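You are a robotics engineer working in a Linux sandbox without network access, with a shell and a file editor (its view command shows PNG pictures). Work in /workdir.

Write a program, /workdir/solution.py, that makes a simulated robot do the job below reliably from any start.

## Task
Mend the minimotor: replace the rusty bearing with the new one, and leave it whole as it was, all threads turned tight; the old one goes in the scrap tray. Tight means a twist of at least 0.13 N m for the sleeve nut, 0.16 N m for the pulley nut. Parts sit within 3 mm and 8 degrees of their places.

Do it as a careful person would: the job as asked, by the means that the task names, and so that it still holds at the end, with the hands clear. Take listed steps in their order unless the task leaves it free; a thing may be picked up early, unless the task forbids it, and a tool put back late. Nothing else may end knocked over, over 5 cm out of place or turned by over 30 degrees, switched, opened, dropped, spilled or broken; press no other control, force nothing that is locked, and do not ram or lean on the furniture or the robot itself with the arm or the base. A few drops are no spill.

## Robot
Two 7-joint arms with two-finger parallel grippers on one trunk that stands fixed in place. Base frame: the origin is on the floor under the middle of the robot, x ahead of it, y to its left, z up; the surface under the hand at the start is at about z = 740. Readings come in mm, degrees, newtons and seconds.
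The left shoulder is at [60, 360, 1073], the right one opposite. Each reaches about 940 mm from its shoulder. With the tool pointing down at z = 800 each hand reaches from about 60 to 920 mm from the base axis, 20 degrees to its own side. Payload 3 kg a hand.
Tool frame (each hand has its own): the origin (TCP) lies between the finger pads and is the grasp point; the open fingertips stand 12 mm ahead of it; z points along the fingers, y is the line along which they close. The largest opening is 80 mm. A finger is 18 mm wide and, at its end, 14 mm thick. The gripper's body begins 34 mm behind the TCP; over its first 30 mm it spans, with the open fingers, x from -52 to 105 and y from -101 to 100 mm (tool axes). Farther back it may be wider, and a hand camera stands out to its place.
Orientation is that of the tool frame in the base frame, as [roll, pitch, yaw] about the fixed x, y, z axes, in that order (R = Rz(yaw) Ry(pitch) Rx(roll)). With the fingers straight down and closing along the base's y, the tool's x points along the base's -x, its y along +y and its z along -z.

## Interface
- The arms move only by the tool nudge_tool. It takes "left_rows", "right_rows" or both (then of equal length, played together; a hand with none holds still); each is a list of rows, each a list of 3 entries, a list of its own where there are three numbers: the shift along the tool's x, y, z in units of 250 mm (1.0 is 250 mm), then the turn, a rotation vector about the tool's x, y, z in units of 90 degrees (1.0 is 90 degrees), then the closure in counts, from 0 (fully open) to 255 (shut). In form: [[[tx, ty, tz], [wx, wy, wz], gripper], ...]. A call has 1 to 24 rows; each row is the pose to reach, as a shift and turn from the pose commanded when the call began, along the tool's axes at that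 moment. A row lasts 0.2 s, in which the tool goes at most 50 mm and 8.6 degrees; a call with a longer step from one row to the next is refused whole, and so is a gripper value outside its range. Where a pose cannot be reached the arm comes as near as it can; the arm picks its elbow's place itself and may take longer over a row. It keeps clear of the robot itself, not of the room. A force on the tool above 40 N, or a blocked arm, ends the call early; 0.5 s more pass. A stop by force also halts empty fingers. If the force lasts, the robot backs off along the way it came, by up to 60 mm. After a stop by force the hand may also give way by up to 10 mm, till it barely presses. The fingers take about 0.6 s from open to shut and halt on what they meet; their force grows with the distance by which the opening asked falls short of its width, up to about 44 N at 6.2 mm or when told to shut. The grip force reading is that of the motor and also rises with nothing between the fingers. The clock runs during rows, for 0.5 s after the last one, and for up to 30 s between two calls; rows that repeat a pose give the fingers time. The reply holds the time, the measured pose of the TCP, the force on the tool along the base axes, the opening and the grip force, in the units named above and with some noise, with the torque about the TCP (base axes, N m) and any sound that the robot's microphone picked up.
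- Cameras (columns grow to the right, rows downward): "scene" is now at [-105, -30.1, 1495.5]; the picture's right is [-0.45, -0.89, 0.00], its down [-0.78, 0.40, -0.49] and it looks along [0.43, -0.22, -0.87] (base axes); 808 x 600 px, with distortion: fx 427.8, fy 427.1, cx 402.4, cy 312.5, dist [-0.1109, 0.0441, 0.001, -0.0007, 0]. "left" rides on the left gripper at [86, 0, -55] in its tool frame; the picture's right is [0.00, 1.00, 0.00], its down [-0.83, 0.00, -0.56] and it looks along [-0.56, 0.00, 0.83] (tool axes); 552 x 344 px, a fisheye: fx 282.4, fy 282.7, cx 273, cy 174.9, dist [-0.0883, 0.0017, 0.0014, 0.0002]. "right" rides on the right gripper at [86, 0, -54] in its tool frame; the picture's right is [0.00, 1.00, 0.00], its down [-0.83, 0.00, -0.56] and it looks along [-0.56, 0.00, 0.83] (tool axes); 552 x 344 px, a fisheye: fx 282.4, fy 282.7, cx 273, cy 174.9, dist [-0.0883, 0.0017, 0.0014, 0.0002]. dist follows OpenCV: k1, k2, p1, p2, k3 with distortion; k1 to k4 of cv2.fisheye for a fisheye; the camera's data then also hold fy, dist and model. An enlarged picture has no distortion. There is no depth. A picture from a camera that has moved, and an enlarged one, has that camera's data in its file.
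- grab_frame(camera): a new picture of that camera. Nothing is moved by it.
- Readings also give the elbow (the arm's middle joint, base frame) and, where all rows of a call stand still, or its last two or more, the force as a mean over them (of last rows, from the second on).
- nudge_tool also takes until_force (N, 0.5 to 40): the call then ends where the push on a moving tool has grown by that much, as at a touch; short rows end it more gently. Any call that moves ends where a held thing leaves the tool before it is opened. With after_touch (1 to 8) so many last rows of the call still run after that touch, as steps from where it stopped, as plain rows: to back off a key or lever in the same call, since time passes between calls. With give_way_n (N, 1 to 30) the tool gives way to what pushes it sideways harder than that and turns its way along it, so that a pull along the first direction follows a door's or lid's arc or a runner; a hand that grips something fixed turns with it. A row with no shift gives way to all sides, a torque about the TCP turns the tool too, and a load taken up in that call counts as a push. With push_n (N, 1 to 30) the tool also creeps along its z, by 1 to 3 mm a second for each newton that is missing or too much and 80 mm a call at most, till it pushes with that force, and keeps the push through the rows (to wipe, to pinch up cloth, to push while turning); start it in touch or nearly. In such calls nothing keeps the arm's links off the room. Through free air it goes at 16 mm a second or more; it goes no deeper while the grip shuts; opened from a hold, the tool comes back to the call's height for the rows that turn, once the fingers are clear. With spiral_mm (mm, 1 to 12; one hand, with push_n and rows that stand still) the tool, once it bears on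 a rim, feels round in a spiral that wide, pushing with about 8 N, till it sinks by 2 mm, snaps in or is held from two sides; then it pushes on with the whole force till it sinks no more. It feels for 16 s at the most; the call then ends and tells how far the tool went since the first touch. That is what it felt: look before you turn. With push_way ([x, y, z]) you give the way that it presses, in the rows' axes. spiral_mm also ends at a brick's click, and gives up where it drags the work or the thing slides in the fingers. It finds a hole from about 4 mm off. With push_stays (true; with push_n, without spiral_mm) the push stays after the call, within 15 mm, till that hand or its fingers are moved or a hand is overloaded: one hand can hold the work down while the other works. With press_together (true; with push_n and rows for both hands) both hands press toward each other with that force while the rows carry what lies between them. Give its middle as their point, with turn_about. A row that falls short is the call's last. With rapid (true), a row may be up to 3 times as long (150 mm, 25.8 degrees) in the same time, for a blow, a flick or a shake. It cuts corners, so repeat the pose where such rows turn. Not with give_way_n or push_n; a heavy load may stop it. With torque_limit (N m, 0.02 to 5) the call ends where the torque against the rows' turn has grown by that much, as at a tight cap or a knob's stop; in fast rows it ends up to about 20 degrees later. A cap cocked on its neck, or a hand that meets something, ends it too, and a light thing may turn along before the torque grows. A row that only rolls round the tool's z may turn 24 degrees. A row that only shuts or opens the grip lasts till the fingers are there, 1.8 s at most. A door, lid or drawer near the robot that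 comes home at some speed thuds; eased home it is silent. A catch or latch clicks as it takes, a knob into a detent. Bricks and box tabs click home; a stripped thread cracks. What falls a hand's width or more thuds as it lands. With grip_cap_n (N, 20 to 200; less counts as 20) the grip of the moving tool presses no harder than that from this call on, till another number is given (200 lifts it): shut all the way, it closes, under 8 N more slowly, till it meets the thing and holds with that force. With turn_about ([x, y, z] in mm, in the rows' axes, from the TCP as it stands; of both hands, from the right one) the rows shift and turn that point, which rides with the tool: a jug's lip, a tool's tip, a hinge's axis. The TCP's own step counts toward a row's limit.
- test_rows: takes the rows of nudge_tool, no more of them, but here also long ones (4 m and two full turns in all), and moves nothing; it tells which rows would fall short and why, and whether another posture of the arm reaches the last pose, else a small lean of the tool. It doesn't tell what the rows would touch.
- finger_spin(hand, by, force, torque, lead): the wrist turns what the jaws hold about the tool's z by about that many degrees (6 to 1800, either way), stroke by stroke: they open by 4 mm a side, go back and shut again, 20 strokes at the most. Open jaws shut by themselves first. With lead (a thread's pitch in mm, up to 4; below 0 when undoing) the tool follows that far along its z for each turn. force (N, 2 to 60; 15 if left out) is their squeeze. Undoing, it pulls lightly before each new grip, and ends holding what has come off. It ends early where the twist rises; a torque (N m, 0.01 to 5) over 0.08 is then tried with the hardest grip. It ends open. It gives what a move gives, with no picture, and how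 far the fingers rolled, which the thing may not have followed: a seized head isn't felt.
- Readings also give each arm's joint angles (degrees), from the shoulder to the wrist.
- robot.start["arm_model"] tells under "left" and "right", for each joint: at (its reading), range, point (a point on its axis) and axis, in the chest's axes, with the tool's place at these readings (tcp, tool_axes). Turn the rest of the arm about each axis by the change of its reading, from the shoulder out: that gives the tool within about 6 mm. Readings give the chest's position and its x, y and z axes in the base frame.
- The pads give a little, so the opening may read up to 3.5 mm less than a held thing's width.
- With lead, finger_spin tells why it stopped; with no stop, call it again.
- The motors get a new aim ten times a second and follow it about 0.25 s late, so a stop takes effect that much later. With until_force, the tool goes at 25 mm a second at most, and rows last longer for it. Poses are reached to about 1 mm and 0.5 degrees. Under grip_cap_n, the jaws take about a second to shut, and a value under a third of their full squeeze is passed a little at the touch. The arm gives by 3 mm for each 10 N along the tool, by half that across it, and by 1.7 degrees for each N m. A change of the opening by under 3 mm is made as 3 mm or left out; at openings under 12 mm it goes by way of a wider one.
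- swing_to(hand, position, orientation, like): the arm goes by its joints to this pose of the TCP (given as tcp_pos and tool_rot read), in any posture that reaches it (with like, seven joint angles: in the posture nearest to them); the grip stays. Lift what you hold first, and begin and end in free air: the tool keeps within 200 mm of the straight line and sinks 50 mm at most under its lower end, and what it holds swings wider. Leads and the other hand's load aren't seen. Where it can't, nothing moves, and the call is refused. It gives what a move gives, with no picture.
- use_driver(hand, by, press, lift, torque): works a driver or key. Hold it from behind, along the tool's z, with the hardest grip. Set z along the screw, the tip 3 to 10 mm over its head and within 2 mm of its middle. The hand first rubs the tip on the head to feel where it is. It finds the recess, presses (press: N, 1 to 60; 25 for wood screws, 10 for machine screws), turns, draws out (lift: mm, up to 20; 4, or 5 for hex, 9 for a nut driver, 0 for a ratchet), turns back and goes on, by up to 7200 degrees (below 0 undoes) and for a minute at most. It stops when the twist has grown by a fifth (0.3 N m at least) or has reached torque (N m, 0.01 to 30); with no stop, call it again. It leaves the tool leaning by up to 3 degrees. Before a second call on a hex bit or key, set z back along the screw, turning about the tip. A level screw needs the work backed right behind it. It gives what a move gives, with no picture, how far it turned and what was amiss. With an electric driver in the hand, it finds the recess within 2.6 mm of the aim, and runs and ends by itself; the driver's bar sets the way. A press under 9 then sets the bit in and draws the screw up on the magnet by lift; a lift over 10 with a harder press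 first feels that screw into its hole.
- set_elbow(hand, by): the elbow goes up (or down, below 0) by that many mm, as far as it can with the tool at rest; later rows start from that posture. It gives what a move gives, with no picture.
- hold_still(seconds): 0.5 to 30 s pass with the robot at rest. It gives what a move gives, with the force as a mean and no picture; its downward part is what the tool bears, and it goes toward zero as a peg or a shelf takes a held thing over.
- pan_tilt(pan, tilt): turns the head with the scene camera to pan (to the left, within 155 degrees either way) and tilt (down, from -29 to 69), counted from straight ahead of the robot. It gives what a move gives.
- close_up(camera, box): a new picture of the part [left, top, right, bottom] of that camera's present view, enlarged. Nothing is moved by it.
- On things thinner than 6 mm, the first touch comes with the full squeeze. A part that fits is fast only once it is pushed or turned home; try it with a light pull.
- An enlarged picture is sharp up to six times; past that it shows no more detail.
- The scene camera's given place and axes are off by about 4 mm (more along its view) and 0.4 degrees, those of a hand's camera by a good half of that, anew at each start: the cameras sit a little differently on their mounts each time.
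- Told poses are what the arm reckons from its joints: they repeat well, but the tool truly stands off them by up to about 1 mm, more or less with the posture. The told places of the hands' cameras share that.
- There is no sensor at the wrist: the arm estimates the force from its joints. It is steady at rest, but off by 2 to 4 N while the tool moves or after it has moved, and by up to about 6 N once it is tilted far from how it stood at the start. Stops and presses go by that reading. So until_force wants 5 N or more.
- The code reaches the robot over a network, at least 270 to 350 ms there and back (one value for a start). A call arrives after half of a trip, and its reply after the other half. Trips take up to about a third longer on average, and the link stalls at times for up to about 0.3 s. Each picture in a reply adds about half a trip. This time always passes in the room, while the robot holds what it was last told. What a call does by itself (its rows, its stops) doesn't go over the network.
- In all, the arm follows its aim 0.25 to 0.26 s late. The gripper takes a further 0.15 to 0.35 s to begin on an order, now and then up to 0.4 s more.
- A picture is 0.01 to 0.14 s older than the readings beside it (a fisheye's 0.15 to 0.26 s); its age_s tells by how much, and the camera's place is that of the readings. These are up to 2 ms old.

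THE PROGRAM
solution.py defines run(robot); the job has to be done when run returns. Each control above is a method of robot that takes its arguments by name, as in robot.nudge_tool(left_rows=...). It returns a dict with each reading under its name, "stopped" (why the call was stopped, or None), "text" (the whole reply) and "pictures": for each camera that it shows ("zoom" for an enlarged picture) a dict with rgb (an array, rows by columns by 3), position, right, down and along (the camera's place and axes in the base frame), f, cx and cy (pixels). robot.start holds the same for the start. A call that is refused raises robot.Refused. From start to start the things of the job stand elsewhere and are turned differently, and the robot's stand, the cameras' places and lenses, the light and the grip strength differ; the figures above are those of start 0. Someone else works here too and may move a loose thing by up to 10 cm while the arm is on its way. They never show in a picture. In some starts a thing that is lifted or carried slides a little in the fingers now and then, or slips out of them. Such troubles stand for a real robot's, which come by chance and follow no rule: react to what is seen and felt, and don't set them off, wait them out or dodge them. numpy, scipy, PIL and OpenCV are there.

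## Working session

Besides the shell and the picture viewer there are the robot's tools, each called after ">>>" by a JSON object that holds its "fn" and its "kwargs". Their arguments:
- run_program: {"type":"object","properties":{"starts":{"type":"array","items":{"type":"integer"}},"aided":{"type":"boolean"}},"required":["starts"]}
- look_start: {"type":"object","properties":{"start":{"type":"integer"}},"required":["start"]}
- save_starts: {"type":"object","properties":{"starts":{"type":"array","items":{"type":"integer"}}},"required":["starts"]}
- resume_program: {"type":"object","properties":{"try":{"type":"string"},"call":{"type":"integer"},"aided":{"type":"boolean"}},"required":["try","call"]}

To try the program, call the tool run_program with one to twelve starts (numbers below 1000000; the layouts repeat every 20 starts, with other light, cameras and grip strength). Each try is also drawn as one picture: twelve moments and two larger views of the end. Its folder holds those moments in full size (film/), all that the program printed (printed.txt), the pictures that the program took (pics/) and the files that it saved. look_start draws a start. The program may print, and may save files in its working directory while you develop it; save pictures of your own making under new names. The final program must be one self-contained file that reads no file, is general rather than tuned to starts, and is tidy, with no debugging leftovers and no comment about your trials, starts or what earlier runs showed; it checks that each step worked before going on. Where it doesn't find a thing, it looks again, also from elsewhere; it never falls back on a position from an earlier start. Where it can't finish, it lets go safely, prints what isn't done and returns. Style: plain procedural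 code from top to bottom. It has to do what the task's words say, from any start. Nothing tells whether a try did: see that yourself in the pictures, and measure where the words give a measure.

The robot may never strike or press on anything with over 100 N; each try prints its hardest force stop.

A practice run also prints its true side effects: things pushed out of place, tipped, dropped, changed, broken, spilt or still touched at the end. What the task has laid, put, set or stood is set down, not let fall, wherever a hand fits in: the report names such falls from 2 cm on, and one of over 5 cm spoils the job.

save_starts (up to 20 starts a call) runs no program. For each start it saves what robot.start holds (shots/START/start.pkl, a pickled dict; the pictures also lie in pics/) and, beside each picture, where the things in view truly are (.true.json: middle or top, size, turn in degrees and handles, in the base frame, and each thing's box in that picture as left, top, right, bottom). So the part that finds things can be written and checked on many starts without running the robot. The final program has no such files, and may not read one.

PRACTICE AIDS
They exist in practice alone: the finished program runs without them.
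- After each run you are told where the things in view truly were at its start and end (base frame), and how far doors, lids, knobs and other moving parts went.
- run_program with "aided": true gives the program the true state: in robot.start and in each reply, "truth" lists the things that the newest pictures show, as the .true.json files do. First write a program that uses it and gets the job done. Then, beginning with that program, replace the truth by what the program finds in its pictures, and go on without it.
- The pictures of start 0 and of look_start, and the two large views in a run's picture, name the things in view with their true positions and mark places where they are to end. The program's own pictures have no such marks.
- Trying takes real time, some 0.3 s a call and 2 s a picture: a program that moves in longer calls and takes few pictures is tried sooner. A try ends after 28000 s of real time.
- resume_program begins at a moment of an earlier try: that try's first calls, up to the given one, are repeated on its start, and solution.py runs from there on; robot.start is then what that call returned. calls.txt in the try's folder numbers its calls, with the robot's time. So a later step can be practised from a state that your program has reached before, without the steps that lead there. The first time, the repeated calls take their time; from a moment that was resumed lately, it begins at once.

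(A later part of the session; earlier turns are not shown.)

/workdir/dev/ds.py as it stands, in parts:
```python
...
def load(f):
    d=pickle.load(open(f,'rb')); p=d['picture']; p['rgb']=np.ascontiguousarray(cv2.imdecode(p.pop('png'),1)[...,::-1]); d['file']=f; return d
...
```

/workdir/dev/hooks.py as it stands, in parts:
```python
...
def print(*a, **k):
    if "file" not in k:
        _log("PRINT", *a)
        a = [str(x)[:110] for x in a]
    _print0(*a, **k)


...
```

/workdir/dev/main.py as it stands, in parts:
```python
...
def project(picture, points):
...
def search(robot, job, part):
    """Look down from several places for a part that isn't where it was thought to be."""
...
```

>>> {"fn": "run_program", "kwargs": {"starts": [0,1,3,5,6,7,8,10,15,16], "aided": true}}

```text
start 0: the program ran to its end; ended at 721 s after 312 calls; force stops 0; side effects: rebuild worn was dropped, not set down; picture: runs/026_start0/film.png
truly, at the start (base frame, mm): end shield middle [455.0, -5.0, 871.0], turned -90.0 degrees; drive pulley middle [455.0, -5.0, 911.0], turned -90.0 degrees; new bearing middle [338.0, -190.0, 763.0], turned 171.0 degrees; sleeve nut middle [455.0, 40.0, 885.0], turned -90.0 degrees; sleeve nut middle [455.0, -50.0, 885.0], turned -90.0 degrees; pulley nut middle [455.0, -5.0, 931.0], turned -90.0 degrees; rebuild scrap top [450.0, -260.0, 761.0], turned -90.0 degrees; minimotor leaflet middle [742.0, -201.0, 873.0], turned -96.0 degrees; minimotor body middle [467.0, -5.0, 846.0], turned -90.0 degrees; scrap tray middle [450.0, -260.0, 768.0], turned -90.0 degrees; bearing kit board middle [445.0, -5.0, 763.0], turned -90.0 degrees
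truly, at the end (base frame, mm): end shield middle [474.0, 109.0, 773.0], turned -77.0 degrees; shaft collar middle [510.0, 260.0, 767.0], turned -89.0 degrees; drive pulley middle [439.0, 196.0, 769.0], turned -90.0 degrees; new bearing middle [338.0, -190.0, 763.0], turned 171.0 degrees; sleeve nut middle [356.0, 189.0, 773.0], turned 46.0 degrees; sleeve nut middle [370.0, -128.0, 766.0], turned 84.0 degrees; pulley nut middle [358.0, 235.0, 764.0], turned 135.0 degrees; rusty bearing middle [453.0, -166.0, 763.0], turned 90.0 degrees; rebuild scrap top [450.0, -260.0, 761.0], turned -90.0 degrees; scrap tray middle [450.0, -260.0, 768.0], turned -90.0 degrees; crumpled work shirt middle [679.0, 482.0, 786.0], its own corners (two of the hem, then the upper outer ends) [[636.0, 383.0, 742.0], [655.0, 415.0, 741.0], [719.0, 385.0, 771.0], [705.0, 386.0, 744.0]], the middle of its top edge [700.0, 540.0, 819.0], 13% lying open; minimotor leaflet middle [742.0, -201.0, 873.0], turned -96.0 degrees
fell back; trying again
fell back; trying again
The minimotor has its new bearing and is whole again.
calls 312 clock 721.2

start 1: the program ran to its end; ended at 646 s after 282 calls; force stops 0; side effects: none; picture: runs/026_start1/film.png
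truly, at the start (base frame, mm): end shield middle [505.0, 45.0, 871.0], turned -90.0 degrees; drive pulley middle [505.0, 45.0, 911.0], turned -90.0 degrees; new bearing middle [430.0, -131.0, 763.0], turned 150.0 degrees; sleeve nut middle [505.0, 90.0, 885.0], turned -90.0 degrees; sleeve nut middle [505.0, 0.0, 885.0], turned -90.0 degrees; pulley nut middle [505.0, 45.0, 931.0], turned -90.0 degrees; rebuild scrap top [538.0, -117.0, 761.0], turned -175.0 degrees; scrap tray middle [538.0, -117.0, 768.0], turned -175.0 degrees; minimotor leaflet middle [799.0, -124.0, 873.0], turned -85.0 degrees; minimotor body middle [517.0, 45.0, 846.0], turned -90.0 degrees
truly, at the end (base frame, mm): end shield middle [505.0, 44.0, 871.0], turned -90.0 degrees; shaft collar middle [547.0, 243.0, 763.0], turned -90.0 degrees; drive pulley middle [444.0, 256.0, 769.0], turned -57.0 degrees; new bearing middle [430.0, -131.0, 763.0], turned 150.0 degrees; sleeve nut middle [391.0, 207.0, 766.0], turned -59.0 degrees; sleeve nut middle [465.0, 64.0, 878.0], turned 32.0 degrees; pulley nut middle [403.0, 261.0, 764.0], turned 118.0 degrees; rusty bearing middle [505.0, 44.0, 871.0], turned -90.0 degrees; rebuild scrap top [538.0, -117.0, 761.0], turned -175.0 degrees; scrap tray middle [538.0, -117.0, 768.0], turned -175.0 degrees
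fell back; trying again
the fingers met something at the end shield; trying again
the fingers met something at the end shield; trying again
the fingers met something at the end shield; trying again
the fingers met something at the end shield; trying again
the fingers met something at the end shield; trying again
the fingers met something at the end shield; trying again
Stopped: the end shield got away again and again. Not done: take off the end shield, look at the rusty bearing
calls 282 clock 646.3

start 3: the program ran to its end; ended at 711 s after 300 calls; force stops 0; side effects: none; picture: runs/026_start3/film.png
truly, at the start (base frame, mm): end shield middle [455.0, 95.0, 871.0], turned -90.0 degrees; drive pulley middle [455.0, 95.0, 911.0], turned -90.0 degrees; new bearing middle [331.0, -99.0, 763.0], turned 125.0 degrees; sleeve nut middle [455.0, 140.0, 885.0], turned -90.0 degrees; sleeve nut middle [455.0, 50.0, 885.0], turned -90.0 degrees; pulley nut middle [455.0, 95.0, 931.0], turned -90.0 degrees; rebuild scrap top [448.0, -103.0, 761.0], turned -1.0 degrees; scrap tray middle [448.0, -103.0, 768.0], turned -1.0 degrees; minimotor body middle [467.0, 95.0, 846.0], turned -90.0 degrees; minimotor leaflet middle [749.0, -3.0, 873.0], turned -82.0 degrees
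truly, at the end (base frame, mm): end shield middle [454.0, 108.0, 922.0], turned -85.0 degrees; shaft collar middle [506.0, 329.0, 763.0], turned -90.0 degrees; drive pulley middle [377.0, 198.0, 769.0], turned 137.0 degrees; new bearing middle [331.0, -99.0, 763.0], turned 125.0 degrees; sleeve nut middle [353.0, 293.0, 766.0], turned 37.0 degrees; sleeve nut middle [351.0, 55.0, 767.0], turned -95.0 degrees; pulley nut middle [357.0, 335.0, 764.0], turned 136.0 degrees; rusty bearing middle [455.0, 96.0, 871.0], turned -90.0 degrees; rebuild scrap top [448.0, -103.0, 761.0], turned -1.0 degrees; scrap tray middle [448.0, -103.0, 768.0], turned -1.0 degrees; crumpled work shirt middle [679.0, 582.0, 786.0], its own corners (two of the hem, then the upper outer ends) [[636.0, 483.0, 742.0], [655.0, 515.0, 741.0], [719.0, 485.0, 771.0], [705.0, 486.0, 744.0]], the middle of its top edge [700.0, 640.0, 819.0], 13% lying open
fell back; trying again
fell back; trying again
Stopped: the bearing and the studs aren't to be made out. Not done: look at the rusty bearing, scrap the rusty
calls 300 clock 711.1

start 5: the program ran to its end; ended at 534 s after 219 calls; force stops 0; side effects: none; picture: runs/026_start5/film.png
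truly, at the start (base frame, mm): end shield middle [555.0, 95.0, 871.0], turned -90.0 degrees; drive pulley middle [555.0, 95.0, 911.0], turned -90.0 degrees; new bearing middle [444.0, -114.0, 763.0], turned -145.0 degrees; sleeve nut middle [555.0, 140.0, 885.0], turned -90.0 degrees; sleeve nut middle [555.0, 50.0, 885.0], turned -90.0 degrees; pulley nut middle [555.0, 95.0, 931.0], turned -90.0 degrees; rebuild scrap top [563.0, -103.0, 761.0], turned -179.0 degrees; scrap tray middle [563.0, -103.0, 768.0], turned -179.0 degrees; minimotor body middle [567.0, 95.0, 846.0], turned -90.0 degrees
truly, at the end (base frame, mm): end shield middle [569.0, 132.0, 906.0], turned -91.0 degrees; shaft collar middle [607.0, 343.0, 763.0], turned -88.0 degrees; drive pulley middle [482.0, 195.0, 769.0], turned 138.0 degrees; new bearing middle [444.0, -114.0, 763.0], turned -145.0 degrees; sleeve nut middle [535.0, 172.0, 773.0], turned 34.0 degrees; sleeve nut middle [497.0, 157.0, 790.0], turned 43.0 degrees; pulley nut middle [362.0, 422.0, 747.0], turned -93.0 degrees; rusty bearing middle [554.0, 96.0, 871.0], turned -90.0 degrees; rebuild scrap top [563.0, -102.0, 761.0], turned -179.0 degrees; scrap tray middle [563.0, -102.0, 768.0], turned -179.0 degrees
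Stopped: the bearing and the studs aren't to be made out. Not done: look at the rusty bearing, scrap the rusty
calls 219 clock 534.2

start 6: the program ran to its end; ended at 576 s after 242 calls; force stops 0; side effects: rebuild worn was dropped, not set down; picture: runs/026_start6/film.png
truly, at the start (base frame, mm): end shield middle [555.0, 145.0, 871.0], turned -90.0 degrees; drive pulley middle [555.0, 145.0, 911.0], turned -90.0 degrees; new bearing middle [564.0, 16.0, 763.0], turned -102.0 degrees; sleeve nut middle [555.0, 190.0, 885.0], turned -90.0 degrees; sleeve nut middle [555.0, 100.0, 885.0], turned -90.0 degrees; pulley nut middle [555.0, 145.0, 931.0], turned -90.0 degrees; rebuild scrap top [444.0, -21.0, 761.0], turned -33.0 degrees; minimotor body middle [567.0, 145.0, 846.0], turned -90.0 degrees
truly, at the end (base frame, mm): end shield middle [584.0, 302.0, 782.0], turned -93.0 degrees; shaft collar middle [593.0, 321.0, 763.0], turned -90.0 degrees; drive pulley middle [539.0, 355.0, 769.0], turned -89.0 degrees; new bearing middle [564.0, 16.0, 763.0], turned -102.0 degrees; sleeve nut middle [463.0, 327.0, 773.0], turned 44.0 degrees; sleeve nut middle [431.0, 258.0, 766.0], turned 44.0 degrees; pulley nut middle [479.0, 345.0, 764.0], turned 152.0 degrees; rusty bearing middle [558.0, -15.0, 770.0], turned -90.0 degrees; rebuild scrap top [444.0, -21.0, 761.0], turned -33.0 degrees; scrap tray middle [444.0, -21.0, 768.0], turned -33.0 degrees
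The minimotor has its new bearing and is whole again.
calls 242 clock 576.0

start 7: the program ran to its end; ended at 639 s after 273 calls; force stops 0; side effects: rebuild worn was dropped, not set down; picture: runs/026_start7/film.png
truly, at the start (base frame, mm): end shield middle [455.0, 145.0, 871.0], turned -90.0 degrees; drive pulley middle [455.0, 145.0, 911.0], turned -90.0 degrees; new bearing middle [430.0, -5.0, 763.0], turned 45.0 degrees; sleeve nut middle [455.0, 190.0, 885.0], turned -90.0 degrees; sleeve nut middle [455.0, 100.0, 885.0], turned -90.0 degrees; pulley nut middle [455.0, 145.0, 931.0], turned -90.0 degrees; rebuild scrap top [450.0, -110.0, 761.0], turned -90.0 degrees; minimotor leaflet middle [743.0, 28.0, 873.0], turned -97.0 degrees; minimotor body middle [467.0, 145.0, 846.0], turned -90.0 degrees; scrap tray middle [450.0, -110.0, 768.0], turned -90.0 degrees; bearing kit board middle [445.0, 145.0, 763.0], turned -90.0 degrees
truly, at the end (base frame, mm): end shield middle [485.0, 311.0, 785.0], turned -89.0 degrees; drive pulley middle [446.0, 282.0, 769.0], turned -90.0 degrees; new bearing middle [430.0, -5.0, 763.0], turned 45.0 degrees; sleeve nut middle [430.0, 227.0, 773.0], turned 46.0 degrees; sleeve nut middle [367.0, 268.0, 773.0], turned 24.0 degrees; pulley nut middle [393.0, 294.0, 764.0], turned -85.0 degrees; rusty bearing middle [458.0, -25.0, 770.0], turned -92.0 degrees; rebuild scrap top [450.0, -110.0, 761.0], turned -90.0 degrees; scrap tray middle [450.0, -110.0, 768.0], turned -90.0 degrees; crumpled work shirt middle [679.0, 632.0, 786.0], its own corners (two of the hem, then the upper outer ends) [[636.0, 533.0, 742.0], [655.0, 565.0, 741.0], [719.0, 535.0, 771.0], [705.0, 536.0,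 744.0]], the middle of its top edge [700.0, 690.0, 819.0], 13% lying open
fell back; trying again
The minimotor has its new bearing and is whole again.
calls 273 clock 638.9

start 8: the program ran to its end; ended at 612 s after 259 calls; force stops 0; side effects: none; picture: runs/026_start8/film.png
truly, at the start (base frame, mm): end shield middle [455.0, -5.0, 871.0], turned -90.0 degrees; drive pulley middle [455.0, -5.0, 911.0], turned -90.0 degrees; new bearing middle [335.0, -152.0, 763.0], turned 48.0 degrees; sleeve nut middle [455.0, 40.0, 885.0], turned -90.0 degrees; sleeve nut middle [455.0, -50.0, 885.0], turned -90.0 degrees; pulley nut middle [455.0, -5.0, 931.0], turned -90.0 degrees; rebuild scrap top [509.0, -148.0, 761.0], turned 21.0 degrees; scrap tray middle [509.0, -148.0, 768.0], turned 21.0 degrees; minimotor body middle [467.0, -5.0, 846.0], turned -90.0 degrees; minimotor leaflet middle [753.0, -177.0, 873.0], turned -89.0 degrees; bearing kit board middle [445.0, -5.0, 763.0], turned -90.0 degrees
truly, at the end (base frame, mm): end shield middle [471.0, 30.0, 906.0], turned -89.0 degrees; shaft collar middle [489.0, 170.0, 763.0], turned -89.0 degrees; drive pulley middle [448.0, 117.0, 769.0], turned -89.0 degrees; new bearing middle [335.0, -152.0, 763.0], turned 48.0 degrees; sleeve nut middle [366.0, 197.0, 766.0], turned 41.0 degrees; sleeve nut middle [415.0, 105.0, 767.0], turned -144.0 degrees; pulley nut middle [368.0, 65.0, 764.0], turned 36.0 degrees; rusty bearing middle [455.0, -6.0, 871.0], turned -90.0 degrees; rebuild scrap top [509.0, -148.0, 761.0], turned 21.0 degrees; scrap tray middle [509.0, -148.0, 768.0], turned 21.0 degrees; crumpled work shirt middle [679.0, 482.0, 786.0], its own corners (two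 of the hem, then the upper outer ends) [[636.0, 384.0, 742.0], [654.0, 415.0, 741.0], [718.0, 385.0, 771.0], [704.0, 386.0, 744.0]], the middle of its top edge [700.0, 540.0, 819.0], 13% lying open
fell back; trying again
Stopped: the bearing and the studs aren't to be made out. Not done: look at the rusty bearing, scrap the rusty
calls 259 clock 611.7

start 10: the program ran to its end; ended at 567 s after 240 calls; force stops 0; side effects: rebuild worn was dropped, not set down; picture: runs/026_start10/film.png
truly, at the start (base frame, mm): end shield middle [455.0, 195.0, 871.0], turned -90.0 degrees; drive pulley middle [455.0, 195.0, 911.0], turned -90.0 degrees; new bearing middle [473.0, 41.0, 763.0], turned 45.0 degrees; sleeve nut middle [455.0, 240.0, 885.0], turned -90.0 degrees; sleeve nut middle [455.0, 150.0, 885.0], turned -90.0 degrees; pulley nut middle [455.0, 195.0, 931.0], turned -90.0 degrees; rebuild scrap top [450.0, -60.0, 761.0], turned -90.0 degrees; minimotor body middle [467.0, 195.0, 846.0], turned -90.0 degrees; scrap tray middle [450.0, -60.0, 768.0], turned -90.0 degrees; bearing kit board middle [445.0, 195.0, 763.0], turned -90.0 degrees; minimotor leaflet middle [763.0, 98.0, 873.0], turned -101.0 degrees
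truly, at the end (base frame, mm): end shield middle [493.0, 314.0, 779.0], turned -83.0 degrees; drive pulley middle [441.0, 381.0, 769.0], turned -90.0 degrees; new bearing middle [473.0, 41.0, 763.0], turned 45.0 degrees; sleeve nut middle [400.0, 323.0, 773.0], turned 46.0 degrees; sleeve nut middle [363.0, 325.0, 773.0], turned 44.0 degrees; pulley nut middle [386.0, 362.0, 764.0], turned 137.0 degrees; rusty bearing middle [457.0, 108.0, 763.0], turned -89.0 degrees; rebuild scrap top [450.0, -60.0, 761.0], turned -90.0 degrees; scrap tray middle [450.0, -60.0, 768.0], turned -90.0 degrees; crumpled work shirt middle [678.0, 682.0, 786.0], its own corners (two of the hem, then the upper outer ends) [[636.0, 584.0, 742.0], [654.0, 615.0, 741.0], [718.0, 585.0, 771.0], [704.0, 586.0, 744.0]], the middle of its top edge [700.0, 740.0, 819.0], 13% lying open
The minimotor has its new bearing and is whole again.
calls 240 clock 566.9

start 15: the program ran to its end; ended at 694 s after 316 calls; force stops 0; side effects: rebuild worn was dropped, not set down; picture: runs/026_start15/film.png
truly, at the start (base frame, mm): end shield middle [455.0, 45.0, 871.0], turned -90.0 degrees; drive pulley middle [455.0, 45.0, 911.0], turned -90.0 degrees; new bearing middle [441.0, -111.0, 763.0], turned 141.0 degrees; sleeve nut middle [455.0, 90.0, 885.0], turned -90.0 degrees; sleeve nut middle [455.0, 0.0, 885.0], turned -90.0 degrees; pulley nut middle [455.0, 45.0, 931.0], turned -90.0 degrees; rebuild scrap top [450.0, -210.0, 761.0], turned -90.0 degrees; minimotor leaflet middle [730.0, -145.0, 873.0], turned -85.0 degrees; scrap tray middle [450.0, -210.0, 768.0], turned -90.0 degrees
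truly, at the end (base frame, mm): end shield middle [484.0, 208.0, 777.0], turned -90.0 degrees; shaft collar middle [491.0, 218.0, 763.0], turned -91.0 degrees; drive pulley middle [433.0, 333.0, 769.0], turned -90.0 degrees; new bearing middle [441.0, -111.0, 763.0], turned 141.0 degrees; sleeve nut middle [418.0, 138.0, 766.0], turned 16.0 degrees; sleeve nut middle [369.0, 164.0, 773.0], turned 30.0 degrees; pulley nut middle [359.0, 251.0, 764.0], turned -121.0 degrees; rusty bearing middle [461.0, 0.0, 866.0], turned 86.0 degrees; rebuild scrap top [450.0, -210.0, 761.0], turned -90.0 degrees; scrap tray middle [450.0, -210.0, 768.0], turned -90.0 degrees; minimotor leaflet middle [730.0, -145.0, 873.0], turned -85.0 degrees; crumpled work shirt middle [679.0, 532.0, 786.0], its own corners (two of the hem, then the upper outer ends) [[636.0, 434.0, 742.0], [654.0, 465.0, 741.0], [718.0, 435.0, 771.0], [704.0, 436.0, 744.0]], the middle of its top edge [700.0, 590.0, 819.0], 13% lying open
fell back; trying again
fell back; trying again
the end shield slipped out; trying again
fell back; trying again
The minimotor has its new bearing and is whole again.
calls 316 clock 694.1

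start 16: the program ran to its end; ended at 567 s after 239 calls; force stops 0; side effects: rebuild worn was dropped, not set down; picture: runs/026_start16/film.png
truly, at the start (base frame, mm): end shield middle [455.0, 95.0, 871.0], turned -90.0 degrees; drive pulley middle [455.0, 95.0, 911.0], turned -90.0 degrees; new bearing middle [469.0, -20.0, 763.0], turned -136.0 degrees; sleeve nut middle [455.0, 140.0, 885.0], turned -90.0 degrees; sleeve nut middle [455.0, 50.0, 885.0], turned -90.0 degrees; pulley nut middle [455.0, 95.0, 931.0], turned -90.0 degrees; rebuild scrap top [450.0, -160.0, 761.0], turned -90.0 degrees; scrap tray middle [450.0, -160.0, 768.0], turned -90.0 degrees; minimotor leaflet middle [717.0, -24.0, 873.0], turned -87.0 degrees; minimotor body middle [467.0, 95.0, 846.0], turned -90.0 degrees
truly, at the end (base frame, mm): end shield middle [481.0, 236.0, 781.0], turned -89.0 degrees; shaft collar middle [602.0, 123.0, 752.0], turned 169.0 degrees; drive pulley middle [441.0, 296.0, 769.0], turned -90.0 degrees; new bearing middle [469.0, -20.0, 763.0], turned -136.0 degrees; sleeve nut middle [351.0, 307.0, 766.0], turned 43.0 degrees; sleeve nut middle [371.0, 129.0, 767.0], turned 69.0 degrees; pulley nut middle [391.0, 252.0, 764.0], turned 161.0 degrees; rusty bearing middle [462.0, -101.0, 777.0], turned 86.0 degrees; rebuild scrap top [450.0, -160.0, 761.0], turned -90.0 degrees; scrap tray middle [450.0, -160.0, 768.0], turned -90.0 degrees; crumpled work shirt middle [678.0, 582.0, 786.0], its own corners (two of the hem, then the upper outer ends) [[636.0, 484.0, 742.0], [654.0, 515.0, 741.0], [718.0, 485.0, 771.0], [704.0, 486.0, 744.0]], the middle of its top edge [700.0, 640.0, 819.0], 13% lying open
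The minimotor has its new bearing and is whole again.
calls 239 clock 567.0
```

```bash
cd /workdir; cat > dev/dropview.py <<'E'
import sys,glob,pickle,re,numpy as np,cv2
sys.path.insert(0,'/workdir/dev'); import main as M
tiles=[]
for d in sorted(glob.glob(f'runs/{sys.argv[1]}_start*')):
    for l in open(d+'/log.txt'):
        m=re.search(r'DROP (\d+) (.*) from \[(.*?)\] -> (.*)',l)
        if not m: continue
        D=pickle.load(open(f'{d}/drop{int(m[1]):02d}.pkl','rb'))
        cs=eval(m[4]); frm=np.array(m[3].split(),float)
        if 'sleeve' in m[2] and len(cs)>1:
            if 'left' in m[2]: cs=[c for c in cs if not(abs(c[0])<3 and abs(c[1]+45)<3)]; 
            else: cs=sorted(cs,key=lambda c:-np.linalg.norm(np.subtract(c,prev)))[:1]
        if not cs: print(d,m[2],'unseen'); continue
        c=cs[0]
        if 'left sl' in m[2]: prev=c
        P=np.array(c)+D['board'][:3]
        best=None
        for p,t in D['pics']:
            uv=M.project(p,P); dist=np.linalg.norm(P-p['position'])
            vis=any('centre' in x and np.linalg.norm(np.array(x['centre'])-P)<2 for x in t)
            if vis and 30<uv[0]<520 and 30<uv[1]<300 and (best is None or dist<best[0]): best=dist,p,uv
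        if best is None: print(d,m[2],c,'no view'); continue
        dist,p,uv=best; r=int((70 if 'shield' in m[2] else 42)*282/dist)
        im=cv2.getRectSubPix(p['rgb'][...,::-1].copy(),(2*r,2*r),tuple(map(float,uv)))
        im=cv2.resize(im,(140,140),interpolation=cv2.INTER_CUBIC)
        cv2.putText(im,f"{d.split('start')[1]}/{m[1]} {c[0]:.0f},{c[1]:.0f},{c[2]:.0f}",(1,10),0,0.36,(0,0,0),2);cv2.putText(im,f"{d.split('start')[1]}/{m[1]} {c[0]:.0f},{c[1]:.0f},{c[2]:.0f}",(1,10),0,0.36,(0,255,255),1)
        if np.hypot(c[0],abs(c[1])-45*('sleeve' in m[2]))>3: tiles.append((m[2].replace('left ','').replace('right ',''),im))
tiles.sort(key=lambda t:t[0]); ims=[t[1] for t in tiles]; n=10
ims+=[np.zeros_like(ims[0])]*(-len(ims)%n)
cv2.imwrite('view/a.png',np.vstack([np.hstack(ims[i:i+n]) for i in range(0,len(ims),n)]))
E
python3 dev/dropview.py 026
```

```text
(no output)
```

View /workdir/view/a.png

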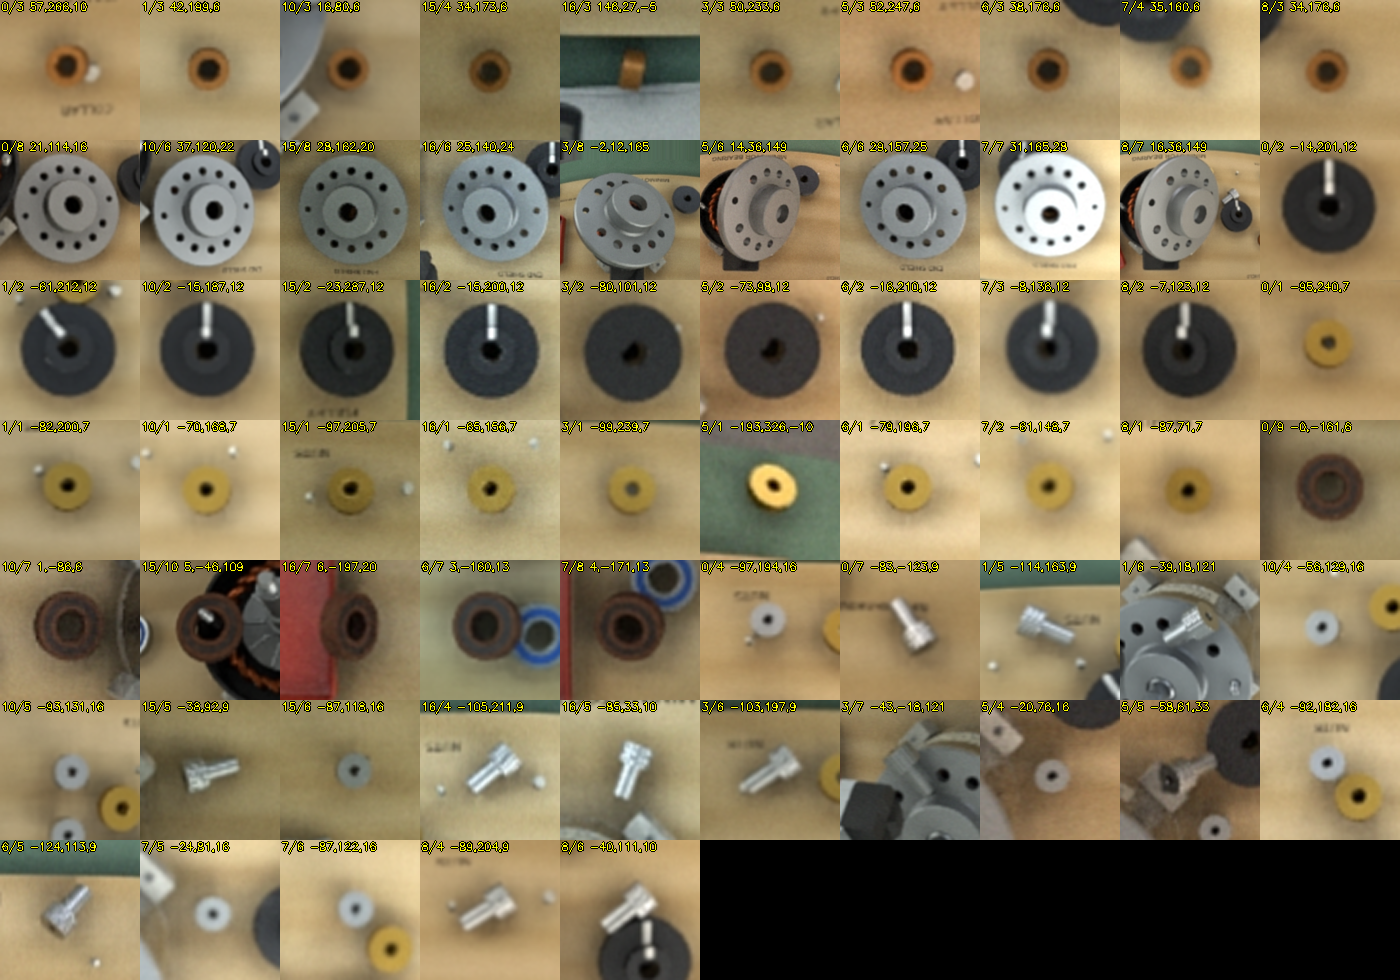

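```bash
cd /workdir
cat > solution.py <<'E'
import numpy as np, pickle
from scipy.spatial.transform import Rotation as R
def run(robot):
    robot.pan_tilt(pan=5, tilt=35)
    p=robot.grab_frame(camera="scene")["pictures"]["scene"]
    eye=np.array(p["position"]); out=[]
    P=np.array([480,120,1120.])
    y=(P+[0,0,60]-eye); y/=np.linalg.norm(y)
    z=np.array([0,0,-1.]); z-=y*(z@y); z/=np.linalg.norm(z); x=np.cross(y,z)
    for A in (np.stack([x,y,z],1), np.stack([-x,-y,z],1), np.stack([-y,x,z],1)):
        try:
            r=robot.swing_to(hand="left",position=P.tolist(),orientation=R.from_matrix(A).as_euler("xyz",degrees=True).tolist())
        except robot.Refused as e:
            print(e); continue
        d=(P+[0,0,60]-eye)@np.stack([p["right"],p["down"],p["along"]],1)
        u,v=p["f"]*d[0]/d[2]+p["cx"],p["f"]*d[1]/d[2]+p["cy"]
        c=robot.close_up(camera="scene",box=[int(u-90),int(v-90),int(u+90),int(v+90)])
        out.append((r["left_tcp_pos"],r["left_tool_rot"],c["pictures"]["zoom"]))
    pickle.dump(out,open("hand.pkl","wb"))
E
```

```text
(no output)
```

>>> {"fn": "run_program", "kwargs": {"starts": [0], "aided": true}}

```text
start 0: the program ran to its end; ended at 15 s after 8 calls; force stops 0; side effects: none; picture: runs/027_start0/film.png
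truly, at the start (base frame, mm): end shield middle [455.0, -5.0, 871.0], turned -90.0 degrees; drive pulley middle [455.0, -5.0, 911.0], turned -90.0 degrees; new bearing middle [338.0, -190.0, 763.0], turned 171.0 degrees; sleeve nut middle [455.0, 40.0, 885.0], turned -90.0 degrees; sleeve nut middle [455.0, -50.0, 885.0], turned -90.0 degrees; pulley nut middle [455.0, -5.0, 931.0], turned -90.0 degrees; rebuild scrap top [450.0, -260.0, 761.0], turned -90.0 degrees; minimotor leaflet middle [742.0, -201.0, 873.0], turned -96.0 degrees; minimotor body middle [467.0, -5.0, 846.0], turned -90.0 degrees; scrap tray middle [450.0, -260.0, 768.0], turned -90.0 degrees; bearing kit board middle [445.0, -5.0, 763.0], turned -90.0 degrees
truly, at the end (base frame, mm): end shield middle [455.0, -5.0, 871.0], turned -90.0 degrees; drive pulley middle [455.0, -5.0, 911.0], turned -90.0 degrees; new bearing middle [338.0, -190.0, 763.0], turned 171.0 degrees; sleeve nut middle [455.0, 40.0, 885.0], turned -90.0 degrees; sleeve nut middle [455.0, -50.0, 885.0], turned -90.0 degrees; pulley nut middle [455.0, -5.0, 931.0], turned -90.0 degrees; rebuild scrap top [450.0, -260.0, 761.0], turned -90.0 degrees; minimotor body middle [467.0, -5.0, 846.0], turned -90.0 degrees; minimotor leaflet middle [742.0, -201.0, 873.0], turned -96.0 degrees; scrap tray middle [450.0, -260.0, 768.0], turned -90.0 degrees; bearing kit board middle [445.0, -5.0, 763.0], turned -90.0 degrees
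```

```bash
cd /workdir; wc -l dev/*.py; ls runs | tail -30
```

```text
    29 dev/ba.py
    12 dev/build.py
    30 dev/dropview.py
    26 dev/ds.py
   183 dev/hooks.py
    31 dev/ik.py
    21 dev/lg.py
   119 dev/lib0.py
  1084 dev/main.py
   982 dev/main_v1.py
    11 dev/mont.py
    62 dev/prof.py
    10 dev/summ.py
    13 dev/u.py
   107 dev/vis.py
    71 dev/x_drop.py
    16 dev/x_trust.py
  2807 total
023_start6
023_start8
023_start9
024_start0
024_start1
024_start11
024_start13
024_start14
024_start4
025_start11
025_start12
025_start2
025_start3
025_start4
025_start5
025_start6
025_start7
025_start8
025_start9
026_start0
026_start1
026_start10
026_start15
026_start16
026_start3
026_start5
026_start6
026_start7
026_start8
027_start0
```

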